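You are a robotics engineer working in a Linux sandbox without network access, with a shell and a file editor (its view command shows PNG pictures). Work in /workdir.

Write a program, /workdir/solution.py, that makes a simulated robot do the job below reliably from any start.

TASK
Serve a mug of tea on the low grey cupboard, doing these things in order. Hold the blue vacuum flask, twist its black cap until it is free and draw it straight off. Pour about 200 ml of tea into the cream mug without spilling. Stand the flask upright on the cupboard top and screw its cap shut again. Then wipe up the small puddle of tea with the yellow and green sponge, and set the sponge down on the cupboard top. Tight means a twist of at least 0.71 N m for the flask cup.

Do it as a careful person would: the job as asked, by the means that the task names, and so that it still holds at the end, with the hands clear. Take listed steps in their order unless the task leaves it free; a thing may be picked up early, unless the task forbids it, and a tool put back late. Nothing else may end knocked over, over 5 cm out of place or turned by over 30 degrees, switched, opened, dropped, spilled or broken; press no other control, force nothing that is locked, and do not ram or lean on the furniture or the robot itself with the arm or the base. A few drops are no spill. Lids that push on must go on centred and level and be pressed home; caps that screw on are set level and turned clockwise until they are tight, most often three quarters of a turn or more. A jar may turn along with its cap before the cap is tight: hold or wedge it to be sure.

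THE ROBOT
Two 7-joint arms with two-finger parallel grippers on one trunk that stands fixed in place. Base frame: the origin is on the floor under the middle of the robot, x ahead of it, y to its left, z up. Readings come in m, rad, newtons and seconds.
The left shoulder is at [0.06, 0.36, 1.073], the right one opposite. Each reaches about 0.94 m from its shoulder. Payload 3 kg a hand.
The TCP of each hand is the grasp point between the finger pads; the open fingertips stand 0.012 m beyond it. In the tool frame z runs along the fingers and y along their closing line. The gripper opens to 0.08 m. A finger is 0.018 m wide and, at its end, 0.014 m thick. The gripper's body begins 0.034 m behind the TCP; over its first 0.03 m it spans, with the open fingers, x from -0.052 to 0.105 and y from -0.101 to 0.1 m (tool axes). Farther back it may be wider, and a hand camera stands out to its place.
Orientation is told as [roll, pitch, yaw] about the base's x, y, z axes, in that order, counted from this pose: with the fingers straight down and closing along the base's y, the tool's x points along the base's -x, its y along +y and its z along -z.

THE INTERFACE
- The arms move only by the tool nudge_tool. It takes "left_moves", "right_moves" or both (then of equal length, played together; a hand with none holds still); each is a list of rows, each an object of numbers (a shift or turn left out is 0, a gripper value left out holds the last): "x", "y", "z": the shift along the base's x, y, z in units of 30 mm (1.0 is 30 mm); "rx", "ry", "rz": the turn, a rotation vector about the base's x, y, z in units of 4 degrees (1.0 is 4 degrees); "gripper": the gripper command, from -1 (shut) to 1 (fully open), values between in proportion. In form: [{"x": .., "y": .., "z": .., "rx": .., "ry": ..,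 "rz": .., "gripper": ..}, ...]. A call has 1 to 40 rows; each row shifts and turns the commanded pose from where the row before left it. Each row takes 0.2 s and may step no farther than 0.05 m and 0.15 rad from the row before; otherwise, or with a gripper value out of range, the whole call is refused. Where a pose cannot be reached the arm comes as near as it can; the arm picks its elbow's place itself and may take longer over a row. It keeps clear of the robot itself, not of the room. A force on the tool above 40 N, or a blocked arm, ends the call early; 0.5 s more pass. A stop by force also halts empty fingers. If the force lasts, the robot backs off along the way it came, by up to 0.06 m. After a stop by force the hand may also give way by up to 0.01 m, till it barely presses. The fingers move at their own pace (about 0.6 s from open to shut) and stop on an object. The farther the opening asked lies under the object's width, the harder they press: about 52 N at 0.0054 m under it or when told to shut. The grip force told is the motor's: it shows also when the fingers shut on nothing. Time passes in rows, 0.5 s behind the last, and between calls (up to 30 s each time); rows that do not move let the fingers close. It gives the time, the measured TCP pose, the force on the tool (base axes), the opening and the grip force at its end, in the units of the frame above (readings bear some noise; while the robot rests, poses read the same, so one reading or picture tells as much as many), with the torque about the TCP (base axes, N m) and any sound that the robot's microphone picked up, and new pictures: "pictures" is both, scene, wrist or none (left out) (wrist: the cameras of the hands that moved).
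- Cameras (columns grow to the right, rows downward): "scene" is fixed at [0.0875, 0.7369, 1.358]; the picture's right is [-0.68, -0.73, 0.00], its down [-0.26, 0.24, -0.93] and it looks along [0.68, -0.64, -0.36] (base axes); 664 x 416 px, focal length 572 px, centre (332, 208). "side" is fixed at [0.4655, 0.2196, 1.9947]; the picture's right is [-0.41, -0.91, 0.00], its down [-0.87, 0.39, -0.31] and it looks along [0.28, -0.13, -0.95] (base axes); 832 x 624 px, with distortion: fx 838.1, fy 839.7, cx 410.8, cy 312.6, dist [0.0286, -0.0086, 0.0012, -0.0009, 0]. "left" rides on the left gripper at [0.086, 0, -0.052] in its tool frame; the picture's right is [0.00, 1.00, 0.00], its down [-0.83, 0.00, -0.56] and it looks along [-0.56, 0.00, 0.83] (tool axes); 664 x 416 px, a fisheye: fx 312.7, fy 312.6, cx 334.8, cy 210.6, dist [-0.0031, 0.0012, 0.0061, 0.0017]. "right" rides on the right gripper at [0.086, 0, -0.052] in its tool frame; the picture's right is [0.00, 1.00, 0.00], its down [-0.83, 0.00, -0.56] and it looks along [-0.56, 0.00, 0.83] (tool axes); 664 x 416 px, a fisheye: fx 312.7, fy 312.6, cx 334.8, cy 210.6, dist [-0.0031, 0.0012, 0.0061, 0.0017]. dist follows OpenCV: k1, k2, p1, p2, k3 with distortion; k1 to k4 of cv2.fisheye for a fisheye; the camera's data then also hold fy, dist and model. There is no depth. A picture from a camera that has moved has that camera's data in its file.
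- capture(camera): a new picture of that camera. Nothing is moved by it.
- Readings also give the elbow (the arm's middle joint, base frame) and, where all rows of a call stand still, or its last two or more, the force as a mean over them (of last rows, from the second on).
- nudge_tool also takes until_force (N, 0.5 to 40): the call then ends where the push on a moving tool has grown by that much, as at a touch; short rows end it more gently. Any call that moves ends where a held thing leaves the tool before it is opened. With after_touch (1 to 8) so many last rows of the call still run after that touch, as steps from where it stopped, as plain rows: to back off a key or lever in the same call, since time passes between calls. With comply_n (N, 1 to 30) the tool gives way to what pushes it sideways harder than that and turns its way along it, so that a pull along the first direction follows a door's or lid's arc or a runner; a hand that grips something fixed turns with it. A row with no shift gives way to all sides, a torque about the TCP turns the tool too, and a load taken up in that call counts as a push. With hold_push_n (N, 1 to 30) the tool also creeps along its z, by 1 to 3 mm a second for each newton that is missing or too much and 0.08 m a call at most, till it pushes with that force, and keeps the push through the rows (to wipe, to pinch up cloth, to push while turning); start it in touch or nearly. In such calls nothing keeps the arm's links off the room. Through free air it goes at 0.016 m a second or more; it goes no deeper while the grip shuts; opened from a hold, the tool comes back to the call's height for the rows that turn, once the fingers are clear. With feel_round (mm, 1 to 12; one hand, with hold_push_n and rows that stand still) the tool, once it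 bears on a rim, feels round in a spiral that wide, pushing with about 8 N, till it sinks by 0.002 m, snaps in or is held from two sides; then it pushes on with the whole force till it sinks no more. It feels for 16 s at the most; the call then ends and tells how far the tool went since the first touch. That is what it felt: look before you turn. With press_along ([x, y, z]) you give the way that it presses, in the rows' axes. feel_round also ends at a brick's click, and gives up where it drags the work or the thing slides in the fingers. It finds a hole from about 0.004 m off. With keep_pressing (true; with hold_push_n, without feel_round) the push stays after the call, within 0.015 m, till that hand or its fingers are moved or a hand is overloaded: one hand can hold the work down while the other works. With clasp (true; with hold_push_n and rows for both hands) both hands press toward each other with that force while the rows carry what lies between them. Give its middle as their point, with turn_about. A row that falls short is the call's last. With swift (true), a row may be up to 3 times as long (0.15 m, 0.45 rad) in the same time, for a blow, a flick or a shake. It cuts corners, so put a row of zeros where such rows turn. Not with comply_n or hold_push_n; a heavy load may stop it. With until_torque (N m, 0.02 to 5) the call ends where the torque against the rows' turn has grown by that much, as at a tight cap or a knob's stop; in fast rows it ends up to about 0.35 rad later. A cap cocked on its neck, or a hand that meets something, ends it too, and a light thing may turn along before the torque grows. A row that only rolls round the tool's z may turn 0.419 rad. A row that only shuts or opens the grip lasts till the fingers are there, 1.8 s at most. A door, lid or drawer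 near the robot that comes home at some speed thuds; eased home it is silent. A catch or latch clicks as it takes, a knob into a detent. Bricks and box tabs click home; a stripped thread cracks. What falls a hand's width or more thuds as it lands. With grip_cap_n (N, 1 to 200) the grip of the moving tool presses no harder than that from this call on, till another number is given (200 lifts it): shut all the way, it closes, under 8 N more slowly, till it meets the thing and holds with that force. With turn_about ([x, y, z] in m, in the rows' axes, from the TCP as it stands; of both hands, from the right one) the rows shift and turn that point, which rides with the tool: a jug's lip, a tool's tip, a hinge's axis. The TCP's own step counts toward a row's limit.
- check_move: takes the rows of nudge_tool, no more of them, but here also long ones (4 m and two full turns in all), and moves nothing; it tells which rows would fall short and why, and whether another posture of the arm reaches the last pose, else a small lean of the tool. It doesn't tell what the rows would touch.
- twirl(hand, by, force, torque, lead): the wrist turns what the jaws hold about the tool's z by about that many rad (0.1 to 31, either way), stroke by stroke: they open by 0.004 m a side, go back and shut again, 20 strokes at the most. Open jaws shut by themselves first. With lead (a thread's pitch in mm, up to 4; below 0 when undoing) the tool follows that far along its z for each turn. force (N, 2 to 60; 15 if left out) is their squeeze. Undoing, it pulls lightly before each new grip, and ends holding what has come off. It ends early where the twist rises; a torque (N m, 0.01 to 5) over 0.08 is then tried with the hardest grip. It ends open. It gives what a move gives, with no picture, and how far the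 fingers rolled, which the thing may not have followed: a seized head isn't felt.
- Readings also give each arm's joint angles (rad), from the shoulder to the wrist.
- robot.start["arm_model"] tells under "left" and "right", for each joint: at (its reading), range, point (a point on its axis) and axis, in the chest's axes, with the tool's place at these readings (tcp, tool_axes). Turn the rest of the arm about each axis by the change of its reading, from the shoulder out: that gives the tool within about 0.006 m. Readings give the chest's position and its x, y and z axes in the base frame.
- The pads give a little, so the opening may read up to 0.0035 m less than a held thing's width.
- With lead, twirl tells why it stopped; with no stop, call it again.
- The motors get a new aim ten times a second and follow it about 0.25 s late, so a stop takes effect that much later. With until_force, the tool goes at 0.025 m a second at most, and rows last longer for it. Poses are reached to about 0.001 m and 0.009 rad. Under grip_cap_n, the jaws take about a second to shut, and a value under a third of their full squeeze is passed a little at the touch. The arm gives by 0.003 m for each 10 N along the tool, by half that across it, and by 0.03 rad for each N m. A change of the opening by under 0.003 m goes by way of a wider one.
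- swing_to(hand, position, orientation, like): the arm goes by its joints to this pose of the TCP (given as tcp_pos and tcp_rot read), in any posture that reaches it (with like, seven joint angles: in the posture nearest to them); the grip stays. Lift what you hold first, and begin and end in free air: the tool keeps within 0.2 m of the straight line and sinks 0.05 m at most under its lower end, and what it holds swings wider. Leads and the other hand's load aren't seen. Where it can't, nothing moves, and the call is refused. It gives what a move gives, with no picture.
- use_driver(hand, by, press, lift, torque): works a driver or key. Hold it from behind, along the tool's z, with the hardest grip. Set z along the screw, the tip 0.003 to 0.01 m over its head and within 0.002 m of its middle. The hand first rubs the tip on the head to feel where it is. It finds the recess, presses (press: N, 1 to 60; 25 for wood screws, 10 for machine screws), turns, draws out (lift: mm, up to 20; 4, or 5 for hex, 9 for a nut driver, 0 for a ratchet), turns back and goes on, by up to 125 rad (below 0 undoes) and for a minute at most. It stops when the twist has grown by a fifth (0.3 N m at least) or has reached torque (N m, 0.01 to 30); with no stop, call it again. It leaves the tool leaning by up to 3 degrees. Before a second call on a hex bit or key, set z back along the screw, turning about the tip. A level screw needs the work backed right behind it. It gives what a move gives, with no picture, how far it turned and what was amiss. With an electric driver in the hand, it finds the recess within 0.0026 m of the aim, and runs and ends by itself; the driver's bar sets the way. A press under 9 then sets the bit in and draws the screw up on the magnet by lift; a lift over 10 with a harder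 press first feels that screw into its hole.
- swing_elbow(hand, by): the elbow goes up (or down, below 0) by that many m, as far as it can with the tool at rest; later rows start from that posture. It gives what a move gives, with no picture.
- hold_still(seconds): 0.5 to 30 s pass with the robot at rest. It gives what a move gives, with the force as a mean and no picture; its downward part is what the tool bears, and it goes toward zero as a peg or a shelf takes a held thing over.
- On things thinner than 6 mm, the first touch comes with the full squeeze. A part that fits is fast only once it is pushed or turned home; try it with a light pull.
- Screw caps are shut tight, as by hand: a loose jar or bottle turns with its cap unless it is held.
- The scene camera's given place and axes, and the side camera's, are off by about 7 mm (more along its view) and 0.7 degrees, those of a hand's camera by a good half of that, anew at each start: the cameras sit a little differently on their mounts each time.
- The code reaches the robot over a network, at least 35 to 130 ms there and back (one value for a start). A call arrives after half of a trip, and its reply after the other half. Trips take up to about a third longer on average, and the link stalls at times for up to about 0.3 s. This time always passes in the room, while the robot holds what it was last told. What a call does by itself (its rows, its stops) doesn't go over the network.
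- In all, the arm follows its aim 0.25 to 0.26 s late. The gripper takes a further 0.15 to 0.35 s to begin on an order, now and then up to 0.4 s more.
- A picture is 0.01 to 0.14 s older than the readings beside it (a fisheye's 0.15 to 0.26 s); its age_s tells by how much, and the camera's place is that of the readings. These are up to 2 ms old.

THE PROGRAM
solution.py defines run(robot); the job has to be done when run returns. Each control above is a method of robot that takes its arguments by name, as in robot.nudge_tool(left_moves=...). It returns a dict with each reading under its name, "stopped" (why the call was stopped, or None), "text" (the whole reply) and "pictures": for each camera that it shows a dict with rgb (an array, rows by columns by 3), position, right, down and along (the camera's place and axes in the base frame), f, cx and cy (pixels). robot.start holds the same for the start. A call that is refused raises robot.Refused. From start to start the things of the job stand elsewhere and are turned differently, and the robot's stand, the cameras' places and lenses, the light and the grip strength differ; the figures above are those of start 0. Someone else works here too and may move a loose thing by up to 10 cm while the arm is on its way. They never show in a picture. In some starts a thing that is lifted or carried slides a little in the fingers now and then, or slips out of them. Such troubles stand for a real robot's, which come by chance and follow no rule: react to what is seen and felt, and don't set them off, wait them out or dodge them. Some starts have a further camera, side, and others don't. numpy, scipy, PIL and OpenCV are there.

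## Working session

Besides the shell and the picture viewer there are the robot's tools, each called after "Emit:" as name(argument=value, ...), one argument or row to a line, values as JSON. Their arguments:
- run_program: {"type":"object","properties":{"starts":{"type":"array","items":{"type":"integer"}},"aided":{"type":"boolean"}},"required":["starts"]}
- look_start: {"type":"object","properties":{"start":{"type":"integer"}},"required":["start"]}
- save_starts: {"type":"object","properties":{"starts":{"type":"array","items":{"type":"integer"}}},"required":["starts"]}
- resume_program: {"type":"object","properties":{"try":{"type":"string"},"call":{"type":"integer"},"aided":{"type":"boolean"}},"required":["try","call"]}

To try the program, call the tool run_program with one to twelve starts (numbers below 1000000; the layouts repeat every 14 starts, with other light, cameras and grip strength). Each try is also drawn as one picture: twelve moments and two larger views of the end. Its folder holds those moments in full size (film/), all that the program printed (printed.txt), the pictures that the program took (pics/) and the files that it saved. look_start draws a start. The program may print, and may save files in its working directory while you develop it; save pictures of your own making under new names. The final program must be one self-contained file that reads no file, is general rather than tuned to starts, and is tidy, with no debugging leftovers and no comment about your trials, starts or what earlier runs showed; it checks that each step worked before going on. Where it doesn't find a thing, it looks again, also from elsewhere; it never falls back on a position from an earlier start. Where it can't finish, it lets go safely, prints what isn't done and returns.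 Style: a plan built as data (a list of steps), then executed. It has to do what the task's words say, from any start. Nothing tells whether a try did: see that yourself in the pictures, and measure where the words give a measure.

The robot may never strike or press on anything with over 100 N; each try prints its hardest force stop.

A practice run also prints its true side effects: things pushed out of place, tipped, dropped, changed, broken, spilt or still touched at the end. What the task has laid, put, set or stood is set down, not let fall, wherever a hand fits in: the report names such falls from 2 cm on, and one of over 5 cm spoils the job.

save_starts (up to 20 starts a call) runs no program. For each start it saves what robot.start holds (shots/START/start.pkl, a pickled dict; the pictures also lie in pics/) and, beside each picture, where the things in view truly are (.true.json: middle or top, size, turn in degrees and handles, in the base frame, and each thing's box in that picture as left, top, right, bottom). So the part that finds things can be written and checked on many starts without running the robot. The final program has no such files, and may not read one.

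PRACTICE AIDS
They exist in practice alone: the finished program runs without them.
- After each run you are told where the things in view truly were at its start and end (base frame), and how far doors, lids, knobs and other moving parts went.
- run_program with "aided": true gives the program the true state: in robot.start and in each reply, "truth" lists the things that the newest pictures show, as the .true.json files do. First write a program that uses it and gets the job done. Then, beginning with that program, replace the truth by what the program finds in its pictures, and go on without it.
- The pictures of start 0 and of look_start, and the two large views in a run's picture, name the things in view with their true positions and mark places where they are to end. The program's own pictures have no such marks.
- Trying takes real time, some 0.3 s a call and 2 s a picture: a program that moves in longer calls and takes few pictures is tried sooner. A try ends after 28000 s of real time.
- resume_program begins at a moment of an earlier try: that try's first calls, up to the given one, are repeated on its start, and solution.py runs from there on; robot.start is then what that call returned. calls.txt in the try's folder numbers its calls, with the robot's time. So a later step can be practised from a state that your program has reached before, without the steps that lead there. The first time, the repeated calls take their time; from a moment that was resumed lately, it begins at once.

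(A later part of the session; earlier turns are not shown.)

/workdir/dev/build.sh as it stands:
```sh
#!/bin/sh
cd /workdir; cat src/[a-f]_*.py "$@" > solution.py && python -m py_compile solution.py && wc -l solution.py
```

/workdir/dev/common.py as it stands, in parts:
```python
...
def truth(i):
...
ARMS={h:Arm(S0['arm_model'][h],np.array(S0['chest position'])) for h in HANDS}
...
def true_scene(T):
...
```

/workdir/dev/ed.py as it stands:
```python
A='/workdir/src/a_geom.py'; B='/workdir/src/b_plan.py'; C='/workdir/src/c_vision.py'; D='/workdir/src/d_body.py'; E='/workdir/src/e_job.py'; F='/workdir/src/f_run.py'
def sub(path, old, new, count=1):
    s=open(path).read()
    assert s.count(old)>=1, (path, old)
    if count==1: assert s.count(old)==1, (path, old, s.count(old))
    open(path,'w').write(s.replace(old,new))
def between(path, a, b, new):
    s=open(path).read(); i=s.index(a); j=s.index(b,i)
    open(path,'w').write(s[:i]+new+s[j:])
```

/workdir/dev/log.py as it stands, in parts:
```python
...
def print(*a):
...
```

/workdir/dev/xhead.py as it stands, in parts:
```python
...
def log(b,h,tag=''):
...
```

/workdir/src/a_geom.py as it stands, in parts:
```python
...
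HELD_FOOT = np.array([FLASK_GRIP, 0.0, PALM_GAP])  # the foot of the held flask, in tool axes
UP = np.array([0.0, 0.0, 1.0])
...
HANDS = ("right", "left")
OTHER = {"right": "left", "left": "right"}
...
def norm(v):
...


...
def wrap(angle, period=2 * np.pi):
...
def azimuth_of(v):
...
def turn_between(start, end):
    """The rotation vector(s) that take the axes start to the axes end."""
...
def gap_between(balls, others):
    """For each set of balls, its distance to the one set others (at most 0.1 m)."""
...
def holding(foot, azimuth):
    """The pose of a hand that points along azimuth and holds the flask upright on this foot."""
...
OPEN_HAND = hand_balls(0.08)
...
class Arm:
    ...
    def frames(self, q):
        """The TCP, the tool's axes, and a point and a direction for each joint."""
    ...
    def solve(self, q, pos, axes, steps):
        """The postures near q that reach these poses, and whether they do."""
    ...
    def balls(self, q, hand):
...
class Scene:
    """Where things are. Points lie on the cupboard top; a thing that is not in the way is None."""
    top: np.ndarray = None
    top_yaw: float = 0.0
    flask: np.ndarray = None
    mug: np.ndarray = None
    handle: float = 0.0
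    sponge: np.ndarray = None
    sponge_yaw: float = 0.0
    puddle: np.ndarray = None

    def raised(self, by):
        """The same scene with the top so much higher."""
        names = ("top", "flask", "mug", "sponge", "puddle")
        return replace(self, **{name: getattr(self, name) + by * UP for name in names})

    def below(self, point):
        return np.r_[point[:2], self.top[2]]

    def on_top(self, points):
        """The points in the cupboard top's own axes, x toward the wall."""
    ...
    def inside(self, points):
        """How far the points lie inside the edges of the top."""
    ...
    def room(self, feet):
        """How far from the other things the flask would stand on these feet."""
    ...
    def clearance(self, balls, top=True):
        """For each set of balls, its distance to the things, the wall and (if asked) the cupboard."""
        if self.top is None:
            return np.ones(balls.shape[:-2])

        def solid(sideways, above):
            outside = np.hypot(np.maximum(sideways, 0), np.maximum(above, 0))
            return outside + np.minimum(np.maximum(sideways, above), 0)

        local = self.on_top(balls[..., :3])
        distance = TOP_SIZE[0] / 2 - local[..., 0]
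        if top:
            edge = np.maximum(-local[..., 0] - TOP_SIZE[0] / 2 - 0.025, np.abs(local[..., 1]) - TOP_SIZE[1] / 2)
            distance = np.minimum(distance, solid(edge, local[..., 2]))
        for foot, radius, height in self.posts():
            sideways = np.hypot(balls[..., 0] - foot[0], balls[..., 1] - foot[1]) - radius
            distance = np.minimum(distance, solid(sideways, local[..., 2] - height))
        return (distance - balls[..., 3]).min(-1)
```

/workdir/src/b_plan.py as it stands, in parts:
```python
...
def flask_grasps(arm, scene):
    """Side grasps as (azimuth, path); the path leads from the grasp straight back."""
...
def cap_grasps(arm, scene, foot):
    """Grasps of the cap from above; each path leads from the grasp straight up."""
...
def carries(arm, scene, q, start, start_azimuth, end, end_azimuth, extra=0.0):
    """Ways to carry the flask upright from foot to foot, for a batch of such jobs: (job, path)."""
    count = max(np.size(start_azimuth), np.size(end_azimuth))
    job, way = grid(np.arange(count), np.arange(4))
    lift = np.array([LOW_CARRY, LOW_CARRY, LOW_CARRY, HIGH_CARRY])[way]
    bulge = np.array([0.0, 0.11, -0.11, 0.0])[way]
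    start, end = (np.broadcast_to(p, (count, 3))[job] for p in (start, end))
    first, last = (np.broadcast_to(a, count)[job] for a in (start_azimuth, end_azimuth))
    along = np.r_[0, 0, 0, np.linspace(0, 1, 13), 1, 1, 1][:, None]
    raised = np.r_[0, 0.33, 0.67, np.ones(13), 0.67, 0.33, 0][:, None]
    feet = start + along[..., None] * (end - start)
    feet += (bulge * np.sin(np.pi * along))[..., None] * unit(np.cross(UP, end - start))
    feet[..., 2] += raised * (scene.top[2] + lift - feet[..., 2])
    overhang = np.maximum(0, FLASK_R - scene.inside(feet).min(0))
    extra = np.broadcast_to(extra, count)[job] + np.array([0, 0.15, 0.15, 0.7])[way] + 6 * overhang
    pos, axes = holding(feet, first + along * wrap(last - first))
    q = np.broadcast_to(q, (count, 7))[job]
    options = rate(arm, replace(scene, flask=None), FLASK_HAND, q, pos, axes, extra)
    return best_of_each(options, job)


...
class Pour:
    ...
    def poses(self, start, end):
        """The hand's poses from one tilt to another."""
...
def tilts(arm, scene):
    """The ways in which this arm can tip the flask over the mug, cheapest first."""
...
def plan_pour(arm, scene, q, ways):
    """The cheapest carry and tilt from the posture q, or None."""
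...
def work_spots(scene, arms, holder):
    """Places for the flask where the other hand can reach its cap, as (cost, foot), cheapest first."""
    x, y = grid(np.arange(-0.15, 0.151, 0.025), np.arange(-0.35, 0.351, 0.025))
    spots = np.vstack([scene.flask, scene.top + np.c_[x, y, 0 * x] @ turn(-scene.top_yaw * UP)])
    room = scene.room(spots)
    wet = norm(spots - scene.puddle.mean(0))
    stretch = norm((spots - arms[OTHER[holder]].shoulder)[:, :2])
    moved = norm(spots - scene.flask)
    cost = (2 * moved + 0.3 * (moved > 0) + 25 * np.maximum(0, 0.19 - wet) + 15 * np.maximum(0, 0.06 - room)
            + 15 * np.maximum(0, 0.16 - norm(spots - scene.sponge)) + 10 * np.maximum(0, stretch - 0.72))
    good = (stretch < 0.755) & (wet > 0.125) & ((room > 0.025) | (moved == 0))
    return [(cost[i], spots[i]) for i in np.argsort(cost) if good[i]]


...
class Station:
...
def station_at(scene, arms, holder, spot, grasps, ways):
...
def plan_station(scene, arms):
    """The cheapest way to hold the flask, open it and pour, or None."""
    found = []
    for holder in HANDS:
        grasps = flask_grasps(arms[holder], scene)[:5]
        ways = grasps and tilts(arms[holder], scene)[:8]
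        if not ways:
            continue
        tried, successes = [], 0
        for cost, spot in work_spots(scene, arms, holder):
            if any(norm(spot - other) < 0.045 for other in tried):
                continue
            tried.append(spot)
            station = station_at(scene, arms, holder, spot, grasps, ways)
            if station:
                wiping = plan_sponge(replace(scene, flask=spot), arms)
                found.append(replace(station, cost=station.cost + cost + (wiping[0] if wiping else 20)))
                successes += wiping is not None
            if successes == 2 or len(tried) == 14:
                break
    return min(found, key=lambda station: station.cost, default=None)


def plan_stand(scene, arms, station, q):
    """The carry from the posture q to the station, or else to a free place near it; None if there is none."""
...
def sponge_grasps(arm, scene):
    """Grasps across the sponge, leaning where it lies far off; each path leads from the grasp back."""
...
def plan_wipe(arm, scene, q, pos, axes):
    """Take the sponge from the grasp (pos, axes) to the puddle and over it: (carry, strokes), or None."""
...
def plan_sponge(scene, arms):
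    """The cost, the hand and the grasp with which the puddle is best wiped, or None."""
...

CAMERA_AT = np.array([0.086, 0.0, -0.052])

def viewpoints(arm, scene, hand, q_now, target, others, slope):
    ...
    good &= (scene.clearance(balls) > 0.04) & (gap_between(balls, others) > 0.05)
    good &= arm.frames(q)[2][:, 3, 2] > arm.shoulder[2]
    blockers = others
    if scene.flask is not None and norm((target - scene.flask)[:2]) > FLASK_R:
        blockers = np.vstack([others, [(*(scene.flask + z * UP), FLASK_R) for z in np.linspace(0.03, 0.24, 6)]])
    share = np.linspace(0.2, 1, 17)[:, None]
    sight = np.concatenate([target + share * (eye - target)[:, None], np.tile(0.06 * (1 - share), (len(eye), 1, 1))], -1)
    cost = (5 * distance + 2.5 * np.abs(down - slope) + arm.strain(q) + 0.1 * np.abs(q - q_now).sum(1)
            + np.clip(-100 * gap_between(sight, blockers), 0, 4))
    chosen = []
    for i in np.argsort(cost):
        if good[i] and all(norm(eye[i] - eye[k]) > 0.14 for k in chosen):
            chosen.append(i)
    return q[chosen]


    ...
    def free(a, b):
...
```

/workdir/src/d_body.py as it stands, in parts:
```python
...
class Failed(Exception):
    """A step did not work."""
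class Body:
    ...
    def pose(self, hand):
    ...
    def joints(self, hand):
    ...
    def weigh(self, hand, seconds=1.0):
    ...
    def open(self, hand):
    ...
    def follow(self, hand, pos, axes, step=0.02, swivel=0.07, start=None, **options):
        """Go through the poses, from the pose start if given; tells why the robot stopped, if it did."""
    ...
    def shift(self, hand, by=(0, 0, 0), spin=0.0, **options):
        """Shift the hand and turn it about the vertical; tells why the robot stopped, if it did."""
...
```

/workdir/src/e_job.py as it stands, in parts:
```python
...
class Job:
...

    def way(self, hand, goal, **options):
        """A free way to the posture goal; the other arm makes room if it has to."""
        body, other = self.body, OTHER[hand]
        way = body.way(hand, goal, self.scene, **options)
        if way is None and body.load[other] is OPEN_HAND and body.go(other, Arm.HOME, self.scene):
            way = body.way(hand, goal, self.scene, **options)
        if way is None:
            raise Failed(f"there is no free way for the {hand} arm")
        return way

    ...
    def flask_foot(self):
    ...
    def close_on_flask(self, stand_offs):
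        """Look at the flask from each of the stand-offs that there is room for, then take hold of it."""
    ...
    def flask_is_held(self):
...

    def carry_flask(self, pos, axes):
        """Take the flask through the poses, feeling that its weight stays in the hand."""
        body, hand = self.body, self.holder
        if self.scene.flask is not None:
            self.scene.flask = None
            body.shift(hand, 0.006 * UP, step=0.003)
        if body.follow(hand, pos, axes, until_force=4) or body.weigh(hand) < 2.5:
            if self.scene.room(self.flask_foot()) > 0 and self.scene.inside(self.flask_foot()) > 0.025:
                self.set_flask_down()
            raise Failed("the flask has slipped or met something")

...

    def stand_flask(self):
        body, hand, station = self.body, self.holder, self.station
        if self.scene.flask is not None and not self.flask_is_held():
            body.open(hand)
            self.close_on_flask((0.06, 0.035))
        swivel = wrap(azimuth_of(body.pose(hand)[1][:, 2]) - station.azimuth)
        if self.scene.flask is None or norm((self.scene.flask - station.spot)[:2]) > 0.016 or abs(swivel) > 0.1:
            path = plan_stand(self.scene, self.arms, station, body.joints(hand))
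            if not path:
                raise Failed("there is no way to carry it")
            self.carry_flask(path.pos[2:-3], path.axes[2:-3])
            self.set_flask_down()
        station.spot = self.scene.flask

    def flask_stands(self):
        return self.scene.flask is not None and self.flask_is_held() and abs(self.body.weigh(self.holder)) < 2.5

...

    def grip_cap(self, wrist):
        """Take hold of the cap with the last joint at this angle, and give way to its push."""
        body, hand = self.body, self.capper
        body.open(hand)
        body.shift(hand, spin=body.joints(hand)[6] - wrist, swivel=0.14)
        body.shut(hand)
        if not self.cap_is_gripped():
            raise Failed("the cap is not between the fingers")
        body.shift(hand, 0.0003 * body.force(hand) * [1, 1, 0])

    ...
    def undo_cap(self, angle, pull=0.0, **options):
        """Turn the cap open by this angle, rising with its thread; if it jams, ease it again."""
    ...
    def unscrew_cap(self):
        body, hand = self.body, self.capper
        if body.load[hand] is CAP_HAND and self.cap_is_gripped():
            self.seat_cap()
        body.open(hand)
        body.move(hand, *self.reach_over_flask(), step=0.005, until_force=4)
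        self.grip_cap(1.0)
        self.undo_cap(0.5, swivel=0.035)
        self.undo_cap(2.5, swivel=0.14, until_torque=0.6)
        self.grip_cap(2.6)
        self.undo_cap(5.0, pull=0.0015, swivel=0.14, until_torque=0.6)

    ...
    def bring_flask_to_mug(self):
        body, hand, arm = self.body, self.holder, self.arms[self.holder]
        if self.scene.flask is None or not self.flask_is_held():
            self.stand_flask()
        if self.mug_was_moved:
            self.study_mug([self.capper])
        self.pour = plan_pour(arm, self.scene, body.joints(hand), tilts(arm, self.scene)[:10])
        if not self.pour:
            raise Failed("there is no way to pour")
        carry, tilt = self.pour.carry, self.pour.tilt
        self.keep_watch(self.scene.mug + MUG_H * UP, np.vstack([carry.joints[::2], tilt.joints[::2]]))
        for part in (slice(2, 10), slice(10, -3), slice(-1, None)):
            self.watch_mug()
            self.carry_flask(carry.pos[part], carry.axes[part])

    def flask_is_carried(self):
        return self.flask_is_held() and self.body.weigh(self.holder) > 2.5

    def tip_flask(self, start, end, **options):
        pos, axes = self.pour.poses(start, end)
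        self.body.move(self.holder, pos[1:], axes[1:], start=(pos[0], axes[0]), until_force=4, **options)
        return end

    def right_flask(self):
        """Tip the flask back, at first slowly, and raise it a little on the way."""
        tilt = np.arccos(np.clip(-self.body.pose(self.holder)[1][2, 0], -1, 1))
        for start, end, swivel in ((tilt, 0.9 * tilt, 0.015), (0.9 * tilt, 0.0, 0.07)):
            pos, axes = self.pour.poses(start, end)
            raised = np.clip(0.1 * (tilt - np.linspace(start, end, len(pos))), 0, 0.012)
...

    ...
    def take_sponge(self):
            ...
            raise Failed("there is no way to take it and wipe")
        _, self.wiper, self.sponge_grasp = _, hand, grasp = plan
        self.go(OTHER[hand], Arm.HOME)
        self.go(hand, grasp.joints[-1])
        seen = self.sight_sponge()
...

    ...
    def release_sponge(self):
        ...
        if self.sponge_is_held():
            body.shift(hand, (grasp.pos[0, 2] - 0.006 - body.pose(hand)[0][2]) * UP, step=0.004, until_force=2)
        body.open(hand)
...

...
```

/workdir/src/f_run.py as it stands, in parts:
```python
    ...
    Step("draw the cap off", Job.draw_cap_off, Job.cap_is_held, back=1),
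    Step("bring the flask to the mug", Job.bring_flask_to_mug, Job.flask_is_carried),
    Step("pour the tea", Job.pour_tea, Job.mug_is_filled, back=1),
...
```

```bash
cd /workdir; head -17 runs/014_start5/log.txt | cut -c1-160; cd dev; cat > q2.py <<'E'
exec(open('common.py').read())
for i in range(14):
    sc=true_scene(truth(i)); print(i,'top',sc.top[:2],'flask',sc.flask[:2],'mug',sc.mug[:2],f'{np.degrees(sc.handle):.0f}','sponge',sc.sponge[:2],f'{np.degrees(sc.sponge_yaw):.0f}','puddle',sc.puddle.mean(0)[:2], 'reach', [f'{norm((sc.sponge-ARMS[h].shoulder)[:2]):.3f}' for h in HANDS])
E
python q2.py
```

```text
== find the things
1 2s survey nudge r [ 0.601 -0.202  1.329] j0.3 w80.2 F[-1.3  0.5  1. ] Tz0.04
4 5s survey nudge l [0.599 0.199 1.329] j0.3 w80.0 F[0.4 0.1 0.1] Tz-0.02
    discover_flask [ 0.815 -0.057  0.81 ] err [-6 -1 10] 0.86
    find_top [ 0.79  -0.008  0.81 ] err  -0.01 0.31
    find_mug [ 0.712 -0.201  0.81 ] err [-7  3 10] 0.97
    find_sponge [0.911 0.15  0.81 ] err [-8 -2 10] 0.69 0.85
    find_puddle 560 [0.717 0.089 0.81 ] 0.3s
== look at the mug
7 11s go swing l [0.562 0.281 1.32 ] j0.1 w80.0 F[-0.9 -0.4 -0.5] Tz-0.04
8 12s go swing l [0.499 0.361 1.281] j0.0 w80.0 F[0.  0.7 0.5] Tz0.04
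9 14s take_viewpoi swing r [ 0.738 -0.195  1.103] j0.0 w80.2 F[ 0.7  0.2 -0.3] Tz-0.04
    find_mug [ 0.715 -0.203  0.81 ] err [-4  2 10] 0.98
    find_handle 152 true 153.0 0.0s
== hold the flask
    plan_station right grasp az 90 spot [0.642 0.268 0.81 ] az 75 cost 7.2 3.7s
12 22s go swing r [ 0.636 -0.286  1.219] j0.0 w80.2 F[0.4 0.  0.5] Tz0.02
0 top [0.85 0.05] flask [ 0.82  -0.085] mug [ 0.694 -0.054] 110 sponge [0.827 0.352] -138 puddle [0.77  0.142] reach ['1.047', '0.767']
1 top [0.8 0. ] flask [ 0.726 -0.107] mug [ 0.819 -0.358] 151 sponge [0.833 0.214] -69 puddle [0.72  0.092] reach ['0.963', '0.787']
2 top [0.8 0. ] flask [ 0.717 -0.272] mug [ 0.916 -0.173] -80 sponge [0.704 0.322] -124 puddle [0.72  0.092] reach ['0.938', '0.645']
3 top [0.8 0.1] flask [ 0.722 -0.004] mug [ 0.952 -0.082] -76 sponge [0.876 0.096] -160 puddle [0.72  0.192] reach ['0.935', '0.858']
4 top [0.85 0.1 ] flask [ 0.765 -0.106] mug [ 0.944 -0.143] 67 sponge [0.747 0.425] -139 puddle [0.77  0.192] reach ['1.043', '0.690']
5 top [0.8 0. ] flask [ 0.821 -0.056] mug [ 0.719 -0.205] 153 sponge [0.919 0.152] -140 puddle [0.72  0.092] reach ['1.000', '0.884']
6 top [0.8 0.1] flask [ 0.632 -0.128] mug [ 0.802 -0.075] -147 sponge [0.77  0.338] -45 puddle [0.72  0.192] reach ['0.996', '0.710']
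7 top [0.8  0.05] flask [ 0.636 -0.076] mug [ 0.787 -0.209] 144 sponge [0.683 0.393] -73 puddle [0.72  0.142] reach ['0.977', '0.624']
8 top [0.8 0.1] flask [ 0.83  -0.071] mug [ 0.637 -0.158] 87 sponge [0.925 0.165] -57 puddle [0.72  0.192] reach ['1.012', '0.887']
9 top [0.8 0.1] flask [0.915 0.038] mug [ 0.692 -0.126] 126 sponge [0.861 0.215] -24 puddle [0.72  0.192] reach ['0.986', '0.814']
10 top [0.8  0.05] flask [ 0.656 -0.005] mug [ 0.829 -0.217] -137 sponge [0.883 0.21 ] -37 puddle [0.72  0.142] reach ['1.001', '0.837']
11 top [0.8  0.05] flask [ 0.73  -0.115] mug [ 0.828 -0.236] -65 sponge [0.664 0.308] -56 puddle [0.72  0.142] reach ['0.901', '0.606']
12 top [0.8 0.1] flask [0.656 0.067] mug [ 0.797 -0.007] 137 sponge [0.701 0.393] -49 puddle [0.72  0.192] reach ['0.989', '0.642']
13 top [0.8  0.05] flask [ 0.82  -0.175] mug [ 0.835 -0.287] -172 sponge [0.82  0.057] -11 puddle [0.72  0.142] reach ['0.867', '0.818']
```

View /workdir/runs/014_start5/film.png

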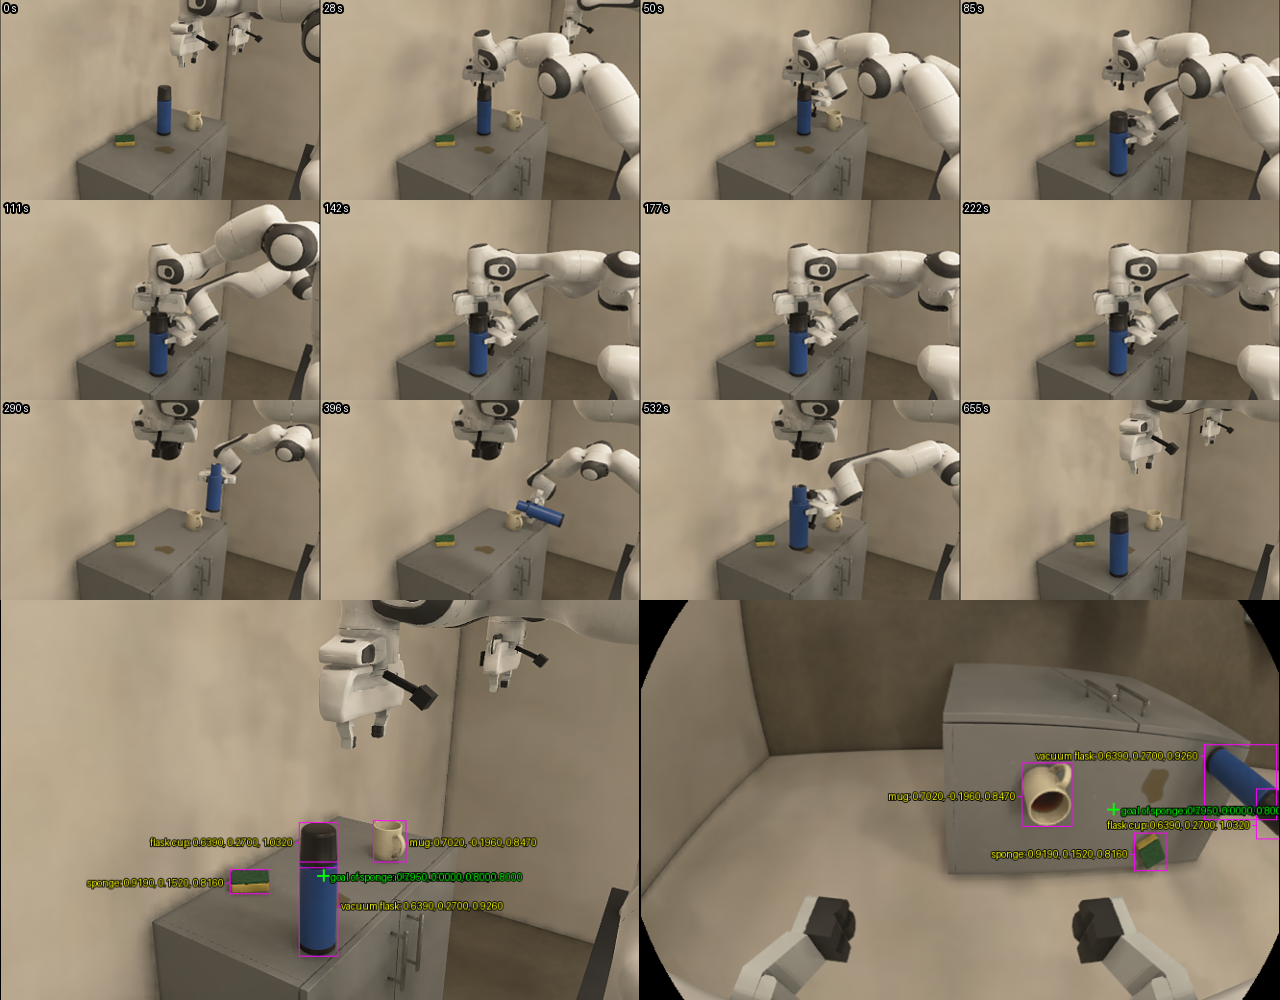

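```bash
cd /workdir/dev; cat > q3.py <<'E'
exec(open('common.py').read())
i=int(sys.argv[1])
scene=true_scene(truth(i)); arms=ARMS
for holder in HANDS:
    grasps = flask_grasps(arms[holder], scene)[:5]
    ways = tilts(arms[holder], scene)[:8]
    print(holder,'grasps',[(round(np.degrees(a)),round(p.cost,1)) for a,p in grasps],'ways',[(round(np.degrees(w.azimuth)),w.side,round(w.tilt.cost,1)) for w,_ in ways])
    if not ways or not grasps: continue
    tried=[]
    for cost, spot in work_spots(scene, arms, holder):
        if any(norm(spot - other) < 0.045 for other in tried): continue
        tried.append(spot)
        st=station_at(scene, arms, holder, spot, grasps, ways)
        w=plan_sponge(replace(scene, flask=spot), arms) if st else None
        print('  ',spot[:2],f'{cost:.1f}',st and f'{st.cost:.1f} az{np.degrees(st.azimuth):.0f}', w and f'{w[0]:.1f} {w[1]}')
        if len(tried)==16: break
E
python q3.py 5
```

```text
right grasps [(90, np.float64(0.2)), (0, np.float64(0.4)), (75, np.float64(0.7)), (-45, np.float64(1.0)), (-30, np.float64(1.3))] ways [(105, np.int64(1), np.float64(1.1)), (90, np.int64(1), np.float64(1.1)), (120, np.int64(1), np.float64(1.1)), (75, np.int64(1), np.float64(1.4)), (0, np.int64(1), np.float64(1.5)), (-15, np.int64(1), np.float64(1.6)), (60, np.int64(1), np.float64(1.8)), (45, np.int64(1), np.float64(2.7))]
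   [0.775 0.275] 1.0 None None
   [0.725 0.3  ] 1.0 None None
   [0.65  0.275] 1.0 3.5 az75 None
   [0.775 0.325] 1.1 None None
   [0.675 0.325] 1.1 3.9 az75 2.5 left
   [ 0.65  -0.075] 1.1 3.5 az60 3.3 left
   [0.725 0.35 ] 1.1 None None
   [0.7  0.25] 1.7 3.4 az75 None
   [0.65  0.225] 2.0 3.5 az75 None
   [ 0.65  -0.025] 2.0 3.5 az60 None
   [0.775 0.225] 2.1 4.1 az60 None
left grasps [(-75, np.float64(0.2)), (-60, np.float64(0.2)), (-45, np.float64(0.4)), (-15, np.float64(0.5)), (-90, np.float64(0.6))] ways [(-30, np.int64(-1), np.float64(1.7)), (-105, np.int64(-1), np.float64(1.7)), (-120, np.int64(-1), np.float64(1.8)), (-60, np.int64(-1), np.float64(2.2)), (-90, np.int64(-1), np.float64(2.5)), (-75, np.int64(-1), np.float64(2.6)), (45, np.int64(1), np.float64(3.0))]
   [ 0.775 -0.35 ] 0.9 None None
   [ 0.725 -0.35 ] 0.9 None None
   [ 0.65  -0.325] 0.9 4.9 az-75 2.5 left
   [ 0.725 -0.1  ] 1.0 3.9 az-90 3.0 left
   [ 0.65  -0.075] 1.0 3.9 az-120 3.3 left
   [ 0.775 -0.3  ] 1.2 None None
   [ 0.7  -0.05] 1.7 3.9 az-105 3.1 left
   [ 0.65  -0.025] 2.0 3.9 az-105 None
```

```bash
cd /workdir/dev; cat > q4.py <<'E'
exec(open('common.py').read())
i=int(sys.argv[1]); fl=np.array([float(sys.argv[2]),float(sys.argv[3]),0.8])
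scene=replace(true_scene(truth(i)),flask=fl); arms=ARMS
for name,sc in (('with',scene),('without',replace(scene,flask=None))):
  for hand in HANDS:
    for g in sponge_grasps(arms[hand],sc)[:10]:
        ax=g.axes[0]; gap=sc.clearance(arms[hand].balls(g.joints,OPEN_HAND)[:,-11:]).min()
        w=plan_wipe(arms[hand],sc,g.joints[0],g.pos[0],ax)
        print(name,hand,f'{g.cost:.2f} z',ax[:,2],'q',g.joints[0],f'gap {gap:.3f}', w and f'{w[0].cost:.2f} h{w[0].pos[:,2].max()-0.821:.2f}')
E
python q4.py 5 0.639 0.27
```

```text
without left 1.91 z [ 0.676  0.309 -0.669] q [ 0.456  1.369 -0.403  0.769 -0.5    0.512 -1.85 ] gap 0.086 0.55 h0.02
without left 2.12 z [ 0.676  0.309 -0.669] q [ 0.419  1.29  -0.258  0.862 -0.749  0.522 -1.721] gap 0.094 0.39 h0.02
without left 2.19 z [ 0.535  0.244 -0.809] q [ 0.497  1.385 -0.481  0.713 -0.029  0.658 -2.193] gap 0.102 0.66 h0.02
```

```bash
cd /workdir; sed -n '/== draw the cap off/,$p' runs/014_start151/log.txt | cut -c1-250 | head -40
```

```text
== draw the cap off
57 97s draw_cap_off nudge r [ 0.727 -0.115  1.119] j-2.7 w72.3 F[ 0.1 -0.3 -0.4] Tz-0.01 flask c@[0 0 9] t0 y4.0
58 98s cap_is_held hold_ r [ 0.727 -0.115  1.119] j-2.7 w72.3 F[ 0.16  0.03 -0.44] Tz-0.01 flask c@[0 0 9] t0 y4.0 l [ 0.726 -0.112  0.965] j-2.5 w72.5 F[0.52 1.12 0.1 ] Tz-0.03 vacuum @[38  0  4] t0
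    find_cap_slide -2 0.0s
== bring the flask to the mug
60 101s take_viewpoi swing r [ 0.727 -0.115  1.199] j-2.6 w72.3 F[ 0.4  0.4 -0.8] Tz0.0 flask c@[0 0 9] t0 y4.0
61 102s take_viewpoi swing r [ 0.78  -0.3    1.155] j-2.2 w72.3 F[ 0.   0.6 -0.4] Tz-0.02 flask c@[0 0 9] t20 y-36.0
62 104s take_viewpoi swing r [ 0.776 -0.495  1.159] j-1.7 w72.3 F[-0.1  0.1 -1.3] Tz0.01 flask c@[0 1 9] t41 y-73.0
    find_mug [ 0.829 -0.236  0.799] err [ 1  0 -1] 1.00
65 107s carry_flask nudge l [ 0.727 -0.111  0.968] j-2.5 w72.5 F[ 0.1  0.4 -7.4] Tz0.01 vacuum @[38  0  4] t0
66 111s carry_flask nudge l [ 0.725 -0.186  0.985] j-2.4 w72.5 F[-0.6  0.3 -7.2] Tz-0.03 vacuum @[38  0  4] t0
67 112s carry_flask hold_ r [ 0.776 -0.496  1.159] j-1.7 w72.3 F[-0.08  0.09 -0.54] Tz0.02 flask c@[0 0 9] t41 y-73.0 l [ 0.725 -0.186  0.985] j-2.4 w72.5 F[-0.29  0.27 -7.17] Tz0.02 vacuum @[38  0  4] t0
    find_mug [ 0.828 -0.236  0.799] err [ 0  0 -1] 0.92
70 118s carry_flask nudge l [ 0.726 -0.261  0.981] j-2.3 w72.5 F[-0.6  0.  -7.5] Tz0.01 vacuum @[38  0  4] t1
71 119s carry_flask hold_ r [ 0.776 -0.496  1.159] j-1.7 w72.3 F[ 0.07  0.11 -0.48] Tz-0.03 flask c@[0 0 9] t40 y-73.0 l [ 0.726 -0.261  0.981] j-2.3 w72.5 F[ 0.02  0.07 -7.03] Tz-0.03 vacuum @[38  0  4] t1
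    find_mug [ 0.829 -0.235  0.799] err [ 1  0 -1] 0.87
74 122s carry_flask nudge l [ 0.726 -0.261  0.986] j-2.3 w72.5 F[ 0.5  0.1 -7.5] Tz0.0 vacuum @[38  0  4] t0
75 123s carry_flask hold_ r [ 0.776 -0.496  1.159] j-1.7 w72.3 F[-0.29 -0.23 -0.85] Tz0.02 flask c@[0 0 9] t40 y-73.0 l [ 0.726 -0.261  0.986] j-2.3 w72.5 F[ 0.11  0.05 -6.96] Tz-0.03 vacuum @[38  0  4] t0
76 125s flask_is_car hold_ r [ 0.776 -0.496  1.159] j-1.7 w72.3 F[-0.22  0.14 -0.48] Tz0.01 flask c@[0 0 9] t40 y-73.0 l [ 0.726 -0.261  0.986] j-2.3 w72.5 F[ 0.05 -0.01 -6.99] Tz-0.03 vacuum @[38  0  4] t0
== pour the tea
77 128s tip_flask nudge l [ 0.737 -0.258  0.976] j-1.4 w72.5 F[-0.2 -1.3 -7.6] Tz0.02 vacuum @[38  0  4] t47
78 158s pour_tea hold_ r [ 0.776 -0.496  1.159] j-1.7 w72.3 F[ 0.02  0.03 -0.48] Tz-0.01 flask c@[0 0 9] t40 y-73.0 l [ 0.737 -0.257  0.976] j-1.4 w72.5 F[ 0.   -0.02 -7.06] Tz0.0 vacuum @[38  0  4] t47
    find_mug [ 0.828 -0.236  0.799] err [ 0  0 -1] 0.90
81 161s tip_flask nudge l [ 0.735 -0.257  0.976] j-1.4 w72.5 F[-0.2 -1.  -7.5] Tz-0.01 vacuum @[38  0  4] t50
82 164s pour_tea hold_ r [ 0.776 -0.496  1.159] j-1.7 w72.3 F[ 0.03  0.1  -0.5 ] Tz-0.01 flask c@[0 0 9] t40 y-73.0 l [ 0.735 -0.258  0.976] j-1.4 w72.5 F[ 0.07 -0.15 -7.05] Tz0.0 vacuum @[39  1  4] t50
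83 166s tip_flask nudge l [ 0.735 -0.257  0.977] j-1.4 w72.5 F[ 0.9  0.2 -6.3] Tz-0.04 vacuum @[39  0  4] t51
84 169s pour_tea hold_ r [ 0.776 -0.496  1.159] j-1.7 w72.3 F[ 0.05  0.   -0.43] Tz0.01 flask c@[0 0 9] t40 y-73.0 l [ 0.735 -0.257  0.977] j-1.4 w72.5 F[ 0.01  0.   -7.19] Tz-0.02 vacuum @[38  0  4] t51
85 170s tip_flask nudge l [ 0.734 -0.258  0.977] j-1.3 w72.5 F[-0.5  0.8 -5.7] Tz-0.02 vacuum @[38  0  4] t54
86 173s pour_tea hold_ r [ 0.776 -0.496  1.159] j-1.7 w72.3 F[-0.03 -0.03 -0.41] Tz-0.01 flask c@[0 0 9] t40 y-73.0 l [ 0.734 -0.258  0.977] j-1.3 w72.5 F[-0.18 -0.05 -7.16] Tz0.01 vacuum @[38  0  4] t54
87 174s tip_flask nudge l [ 0.733 -0.259  0.977] j-1.3 w72.5 F[ 0.9 -0.1 -7. ] Tz-0.01 vacuum @[37  0  4] t55
88 177s pour_tea hold_ r [ 0.776 -0.496  1.159] j-1.7 w72.3 F[ 0.04  0.13 -0.55] Tz0.01 flask c@[0 0 9] t40 y-73.0 l [ 0.733 -0.259  0.977] j-1.3 w72.5 F[-0.07  0.11 -7.15] Tz-0.02 vacuum @[37  0  4] t55
89 178s tip_flask nudge l [ 0.731 -0.259  0.971] j-1.3 w72.5 F[ 0.6  0.7 -6.8] Tz-0.01 vacuum @[38  0  4] t57
90 182s pour_tea hold_ r [ 0.776 -0.496  1.159] j-1.7 w72.3 F[ 0.07  0.05 -0.5 ] Tz-0.02 flask c@[0 0 9] t40 y-73.0 l [ 0.731 -0.259  0.971] j-1.3 w72.5 F[-0.14  0.01 -7.09] Tz-0.01 vacuum @[38  0  4] t57
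91 183s tip_flask nudge l [ 0.731 -0.259  0.962] j-1.3 w72.5 F[-0.5  0.3 -6.6] Tz-0.04 vacuum @[38  0  4] t60
92 186s pour_tea hold_ r [ 0.776 -0.496  1.159] j-1.7 w72.3 F[-0.13  0.   -0.35] Tz-0.01 flask c@[0 0 9] t40 y-73.0 l [ 0.731 -0.259  0.962] j-1.3 w72.5 F[-0.16  0.   -7.22] Tz0.03 vacuum @[38  0  3] t60
93 187s tip_flask nudge l [ 0.731 -0.259  0.955] j-1.2 w72.5 F[-0.2  0.7 -6.8] Tz-0.03 vacuum @[39  0  4] t61
94 190s pour_tea hold_ r [ 0.776 -0.496  1.159] j-1.7 w72.3 F[ 0.1   0.03 -0.58] Tz0.01 flask c@[0 0 9] t40 y-73.0 l [ 0.731 -0.259  0.954] j-1.2 w72.5 F[ 0.05 -0.02 -7.11] Tz-0.01 vacuum @[38  0  4] t61
95 191s tip_flask nudge l [ 0.73  -0.259  0.946] j-1.2 w72.5 F[ 0.4 -0.4 -7.9] Tz0.01 vacuum @[38  0  4] t63
96 194s pour_tea hold_ r [ 0.776 -0.496  1.159] j-1.7 w72.3 F[-0.13 -0.06 -0.42] Tz0.0 flask c@[0 0 9] t40 y-73.0 l [ 0.73  -0.259  0.946] j-1.2 w72.5 F[ 0.08 -0.03 -7.31] Tz0.0 vacuum @[39  0  4] t63
97 195s tip_flask nudge l [ 0.73  -0.258  0.939] j-1.2 w72.5 F[ 0.3  0.7 -6.6] Tz-0.02 vacuum @[38  0  4] t66
```

```bash
cd /workdir/dev; cat > e30.py <<'E'
from ed import *
# A: doubt
sub(A,'''    puddle: np.ndarray = None

    def raised''','''    puddle: np.ndarray = None
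    doubt: float = 0.0  # the things count as so much wider

    def raised''')
sub(A,'''balls[..., 1] - foot[1]) - radius
''','''balls[..., 1] - foot[1]) - radius - self.doubt
''')
sub(B,'''                wiping = plan_sponge(replace(scene, flask=spot), arms)
                found.append(replace(station, cost=station.cost + cost + (wiping[0] if wiping else 20)))
                successes += wiping is not None
''','''                wiping = wiping_cost(replace(scene, flask=spot), arms)
                found.append(replace(station, cost=station.cost + cost + wiping))
                successes += wiping < 5
''')
sub(B,'''CAMERA_AT = ''','''def wiping_cost(scene, arms):
    """What the wiping would cost; much more if it has no room to spare, or cannot be done."""
    for doubt, penalty in ((0.025, 0), (0.0, 5)):
        plan = plan_sponge(replace(scene, doubt=doubt), arms)
        if plan:
            return plan[0] + penalty
    return 30


CAMERA_AT = ''')
# B
sub(B,"np.array([0, 0.15, 0.15, 0.7])[way] + 6 * overhang","np.array([0, 0.15, 0.15, 2.5])[way] + 6 * overhang")
sub(B,'''            + np.clip(-100 * gap_between(sight, blockers), 0, 4))
''','''            + np.clip(-100 * gap_between(sight, blockers), 0, 4))
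    if hand is not OPEN_HAND:
        cost += np.clip(25 * (0.08 - scene.inside(arm.frames(q)[0])), 0, 3)  # keep the load over the top
''')
# C, D, F
between(E,'    def carry_flask(','    def stand_flask(','''    def flask_hangs(self):
        """Whether the hand bears the flask's weight and nothing else pushes on it."""
        force = self.body.force(self.holder)
        return self.flask_is_held() and force[2] < -3.5 and norm(force[:2]) < 2

    def guide_flask(self, pos, axes, start=None, **options):
        """Take the lifted flask through the poses, feeling after each jolt whether it still hangs free."""
        body, hand = self.body, self.holder
        for _ in range(25):
            if not body.follow(hand, pos, axes, start=start, until_force=4, **options):
                return True
            if not self.flask_hangs():
                break
            now, now_axes = body.pose(hand)
            onward = min(np.argmin(norm(pos - now) + 0.1 * norm(turn_between(axes, now_axes))) + 1, len(pos) - 1)
            pos, axes, start = pos[onward:], axes[onward:], None
        return False

    def carry_flask(self, path):
        if self.scene.flask is not None:
            self.scene.flask = None
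            self.body.shift(self.holder, 0.006 * UP, step=0.003)
        if not (self.guide_flask(path.pos, path.axes) and self.flask_hangs()):
            if self.scene.room(self.flask_foot()) > 0 and self.scene.inside(self.flask_foot()) > 0.025:
                self.set_flask_down()
            raise Failed("the flask has slipped or met something")

    def set_flask_down(self):
        """Lower the flask until the top bears it, let it settle and take a fresh hold."""
        body, hand = self.body, self.holder
        below = self.scene.below(self.flask_foot())
        for count in range(40):
            weight = body.weigh(hand)
            if abs(weight) < 1.5:
                break
            if weight > 3 and count % 4 == 0:
                body.shift(hand, below - 0.012 * UP - self.flask_foot(), step=0.003, until_force=3)
            else:
                body.shift(hand, -np.clip(0.0002 * weight, -0.002, 0.001) * UP)
        else:
            raise Failed("the top does not take the flask's weight")
        self.scene.flask = below
        body.open(hand)
        self.close_on_flask([0.04])

''')
sub(E,"self.carry_flask(path.pos[2:-3], path.axes[2:-3])","self.carry_flask(path[2:-3])")
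sub(E,"self.carry_flask(carry.pos[part], carry.axes[part])","self.carry_flask(carry[part])")
sub(E,"abs(self.body.weigh(self.holder)) < 2.5","self.body.weigh(self.holder) < 2.5")
between(E,'    def flask_is_carried(','    def right_flask(','''    def tip_flask(self, start, end, **options):
        pos, axes = self.pour.poses(start, end)
        if not self.guide_flask(pos[1:], axes[1:], (pos[0], axes[0]), **options):
            raise Failed("the flask has slipped or met something")
        if norm(self.body.pose(self.holder)[0] - pos[-1]) > 0.008:
            raise Failed("the flask's lip is not over the mug")
        return end

''')
sub(F,"Job.flask_is_carried","Job.flask_hangs")
# E
sub(D,'''    def way(self''','''    def wind_up(self, hand, stroke):
        """Turn the hand about the vertical so that its last joint has room for this stroke to the left."""
        arm, q = self.arms[hand], self.joints(hand)
        to_middle = (arm.low[6] + arm.high[6]) / 2 - q[6]
        self.shift(hand, spin=np.sign(arm.frames(q)[3][6, 2]) * to_middle - stroke / 2, swivel=0.14)

    def way(self''')
sub(E,'''    def grip_cap(self, wrist):
        """Take hold of the cap with the last joint at this angle, and give way to its push."""''','''    def grip_cap(self, stroke):
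        """Take hold of the cap with room to undo it by this angle, and give way to its push."""''')
sub(E,"body.shift(hand, spin=body.joints(hand)[6] - wrist, swivel=0.14)","body.wind_up(hand, stroke)")
sub(E,"self.grip_cap(1.0)","self.grip_cap(3.0)")
sub(E,'''        self.grip_cap(2.6)
        self.undo_cap(5.0''','''        self.grip_cap(5.0)
        self.undo_cap(5.0''')
sub(E,"self.grip_cap(2.6)","self.grip_cap(4.5)")
sub(E,"step=0.004, until_force=2)","step=0.004, until_force=4)")
sub(E,"        _, self.wiper, self.sponge_grasp = _, hand, grasp = plan\n","        _, hand, grasp = plan\n        self.wiper, self.sponge_grasp = hand, grasp\n")
E
python e30.py; cat > p7.py <<'E'
exec(open('common.py').read())
rng=np.random.default_rng(int(sys.argv[1]))
for i in map(int,sys.argv[3:]):
    out=[]; t=time.process_time()
    for k in range(int(sys.argv[2])):
        tr=true_scene(truth(i)); sc=tr; n=lambda s:np.r_[rng.normal(size=2)*s,0]; z=rng.normal()*.005*UP+[-.003,0,0]
        sc=replace(sc,top=sc.top+z+n(.004)+[-.005,0,0],top_yaw=rng.normal()*.008,flask=sc.flask+z+n(.002),mug=sc.mug+z+n(.003),handle=sc.handle+rng.normal()*.06,sponge=sc.sponge+z+n(.003),puddle=sc.puddle+z+n(.003))
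        st=plan_station(sc,ARMS)
        if not st: out.append('NONE'); continue
        arm=ARMS[st.holder]; tag=''
        tr=replace(tr,top=tr.top+n(.004)+[-.005,0,0],mug=tr.mug+n(.002),sponge=tr.sponge+n(.002))
        q,_=arm.solve(st.grasp.joints[0],*holding(tr.flask,azimuth_of(st.grasp.axes[0][:,2])),8)
        spot=tr.flask
        if norm((tr.flask-st.spot)[:2])>0.016 or abs(wrap(azimuth_of(st.grasp.axes[0][:,2])-st.azimuth))>0.1:
            p=plan_stand(tr,ARMS,st,q)
            if not p: out.append('NOSTAND'); continue
            if np.ptp(p.pos[:,2])>0.06: tag+='H1'
            q=p.joints[-1]; spot=p.pos[-1]+p.axes[-1]@HELD_FOOT
            if norm((spot-st.spot)[:2])>0.01: tag+='alt'
        tr=replace(tr,flask=spot)
        if not cap_grasps(ARMS[OTHER[st.holder]],tr,spot): tag+='NOCAP'
        pour=plan_pour(arm,tr,q,tilts(arm,tr)[:10])
        if not pour: out.append('NOPOUR'); continue
        if (pour.carry.pos[:,2].max()>1.04): tag+='H2'
        p=plan_stand(replace(tr,flask=None),ARMS,replace(st,spot=spot),pour.tilt.joints[0])
        if not p: out.append('NOBACK'); continue
        if (p.pos[:,2].max()>1.04): tag+='H3'
        tr=replace(tr,flask=p.pos[-1]+p.axes[-1]@HELD_FOOT+n(.003))
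        w=plan_sponge(tr,ARMS)
        if not w: tag+='NOSPONGE'
        elif np.ptp(plan_wipe(ARMS[w[1]],tr,w[2].joints[0],w[2].pos[0],w[2].axes[0])[0].pos[:,2])>0.05: tag+='hs'
        out.append(f'{st.holder[0]}({st.spot[0]:.2f},{st.spot[1]:.2f}){st.cost:.1f}{tag}')
    print(i,*out,f'{(time.process_time()-t)/len(out):.0f}s',flush=True)
E
export OMP_NUM_THREADS=1; (python p7.py 1 6 0 1 2 3 4 5 6 > o1.txt &  python p7.py 1 6 7 8 9 10 11 12 13 > o2.txt; wait); cat o1.txt o2.txt
```

```text
0 l(0.77,-0.25)5.5 l(0.72,-0.24)4.9 l(0.71,-0.25)4.3 l(0.69,-0.20)7.2alt l(0.69,-0.25)4.7 l(0.72,-0.26)4.4 4s
1 r(0.64,-0.10)4.3 r(0.64,-0.08)4.2 r(0.64,-0.08)4.2 r(0.64,-0.07)4.1 r(0.64,-0.08)4.2 r(0.64,-0.08)4.2 4s
2 r(0.64,-0.10)3.3 r(0.64,-0.08)3.2 r(0.64,-0.08)3.2 r(0.64,-0.10)3.2 r(0.65,-0.08)3.3 r(0.64,-0.08)3.3 2s
3 r(0.65,-0.05)4.7 r(0.64,-0.00)4.9 r(0.64,-0.05)4.4 r(0.65,-0.05)4.8 r(0.67,-0.00)4.9 r(0.65,-0.05)4.6 2s
4 r(0.70,0.02)3.3 r(0.69,0.01)3.2 r(0.69,-0.00)3.2 r(0.69,0.02)3.1 r(0.69,0.01)3.2 r(0.70,0.02)3.3 2s
5 r(0.65,-0.08)7.5 r(0.66,0.32)7.5 r(0.66,0.33)7.5 r(0.64,-0.07)7.2 r(0.67,0.32)8.0 r(0.67,0.32)8.2 6s
6 l(0.63,-0.13)1.9 l(0.63,-0.13)1.9 l(0.62,-0.13)1.9 l(0.63,-0.13)1.9 l(0.63,-0.13)1.9 l(0.63,-0.13)1.8 4s
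7 r(0.63,-0.08)2.0 r(0.63,-0.08)1.8 r(0.63,-0.08)1.8 r(0.63,-0.08)1.9 r(0.63,-0.08)1.8 r(0.63,-0.08)2.0 3s
8 r(0.69,-0.00)7.0 l(0.74,-0.08)6.8 r(0.69,-0.00)7.0 r(0.69,0.00)7.3 r(0.69,-0.00)7.2 l(0.77,-0.11)7.1 3s
9 l(0.71,0.00)5.5 l(0.64,0.02)5.6 l(0.64,0.02)5.7 l(0.71,0.00)5.4 l(0.72,-0.01)5.4 l(0.64,0.02)5.8 3s
10 r(0.65,-0.05)3.5 r(0.64,-0.05)3.5 r(0.64,-0.03)3.5 r(0.65,-0.05)3.5 r(0.65,-0.05)3.4 r(0.66,-0.01)3.5 3s
11 l(0.73,-0.11)2.5 l(0.72,-0.12)2.5 l(0.72,-0.12)2.5 l(0.73,-0.11)2.5 l(0.73,-0.12)2.4 l(0.72,-0.11)2.6 3s
12 r(0.65,-0.03)2.8 r(0.64,-0.00)2.8 r(0.64,0.00)2.8 r(0.64,0.00)2.8 r(0.64,-0.00)2.8 r(0.64,-0.01)2.8 4s
13 r(0.64,-0.07)5.1 r(0.64,-0.06)5.1 r(0.64,-0.10)4.9 r(0.64,-0.10)4.9 r(0.65,-0.10)4.8 r(0.64,-0.10)4.8 3s
```

```bash
cd /workdir; grep -n "def guide_flask\|def wiping_cost\|def wind_up\|doubt" src/*.py; cat dev/o1.txt dev/o2.txt | cut -c1-150; dev/build.sh dev/log.py
```

```text
src/a_geom.py:253:    doubt: float = 0.0  # the things count as so much wider
src/a_geom.py:306:            sideways = np.hypot(balls[..., 0] - foot[0], balls[..., 1] - foot[1]) - radius - self.doubt
src/b_plan.py:309:def wiping_cost(scene, arms):
src/b_plan.py:311:    for doubt, penalty in ((0.025, 0), (0.0, 5)):
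src/b_plan.py:312:        plan = plan_sponge(replace(scene, doubt=doubt), arms)
src/d_body.py:96:    def wind_up(self, hand, stroke):
src/e_job.py:154:    def guide_flask(self, pos, axes, start=None, **options):
0 l(0.77,-0.25)5.5 l(0.72,-0.24)4.9 l(0.71,-0.25)4.3 l(0.69,-0.20)7.2alt l(0.69,-0.25)4.7 l(0.72,-0.26)4.4 4s
1 r(0.64,-0.10)4.3 r(0.64,-0.08)4.2 r(0.64,-0.08)4.2 r(0.64,-0.07)4.1 r(0.64,-0.08)4.2 r(0.64,-0.08)4.2 4s
2 r(0.64,-0.10)3.3 r(0.64,-0.08)3.2 r(0.64,-0.08)3.2 r(0.64,-0.10)3.2 r(0.65,-0.08)3.3 r(0.64,-0.08)3.3 2s
3 r(0.65,-0.05)4.7 r(0.64,-0.00)4.9 r(0.64,-0.05)4.4 r(0.65,-0.05)4.8 r(0.67,-0.00)4.9 r(0.65,-0.05)4.6 2s
4 r(0.70,0.02)3.3 r(0.69,0.01)3.2 r(0.69,-0.00)3.2 r(0.69,0.02)3.1 r(0.69,0.01)3.2 r(0.70,0.02)3.3 2s
5 r(0.65,-0.08)7.5 r(0.66,0.32)7.5 r(0.66,0.33)7.5 r(0.64,-0.07)7.2 r(0.67,0.32)8.0 r(0.67,0.32)8.2 6s
6 l(0.63,-0.13)1.9 l(0.63,-0.13)1.9 l(0.62,-0.13)1.9 l(0.63,-0.13)1.9 l(0.63,-0.13)1.9 l(0.63,-0.13)1.8 4s
7 r(0.63,-0.08)2.0 r(0.63,-0.08)1.8 r(0.63,-0.08)1.8 r(0.63,-0.08)1.9 r(0.63,-0.08)1.8 r(0.63,-0.08)2.0 3s
8 r(0.69,-0.00)7.0 l(0.74,-0.08)6.8 r(0.69,-0.00)7.0 r(0.69,0.00)7.3 r(0.69,-0.00)7.2 l(0.77,-0.11)7.1 3s
9 l(0.71,0.00)5.5 l(0.64,0.02)5.6 l(0.64,0.02)5.7 l(0.71,0.00)5.4 l(0.72,-0.01)5.4 l(0.64,0.02)5.8 3s
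10 r(0.65,-0.05)3.5 r(0.64,-0.05)3.5 r(0.64,-0.03)3.5 r(0.65,-0.05)3.5 r(0.65,-0.05)3.4 r(0.66,-0.01)3.5 3s
11 l(0.73,-0.11)2.5 l(0.72,-0.12)2.5 l(0.72,-0.12)2.5 l(0.73,-0.11)2.5 l(0.73,-0.12)2.4 l(0.72,-0.11)2.6 3s
12 r(0.65,-0.03)2.8 r(0.64,-0.00)2.8 r(0.64,0.00)2.8 r(0.64,0.00)2.8 r(0.64,-0.00)2.8 r(0.64,-0.01)2.8 4s
13 r(0.64,-0.07)5.1 r(0.64,-0.06)5.1 r(0.64,-0.10)4.9 r(0.64,-0.10)4.9 r(0.65,-0.10)4.8 r(0.64,-0.10)4.8 3s
1786 solution.py
```

```bash
cd /workdir; sed -i 's/cost = (2 \* moved + 0.3/cost = (3 * moved + 0.3/' src/b_plan.py; dev/build.sh dev/log.py; cat > dev/brief.sh <<'E'
#!/bin/sh
# the main events of the tries of one run
for d in /workdir/runs/$1_*; do echo "#### $(basename $d)"; grep -E "^>>>|plan_station|REFUSED|MOVED|twirl|out of reach|Traceback|blocked|sound|left the" $d/log.txt | cut -c1-${2:-210}; done
E
chmod +x dev/brief.sh
```

```text
1786 solution.py
```

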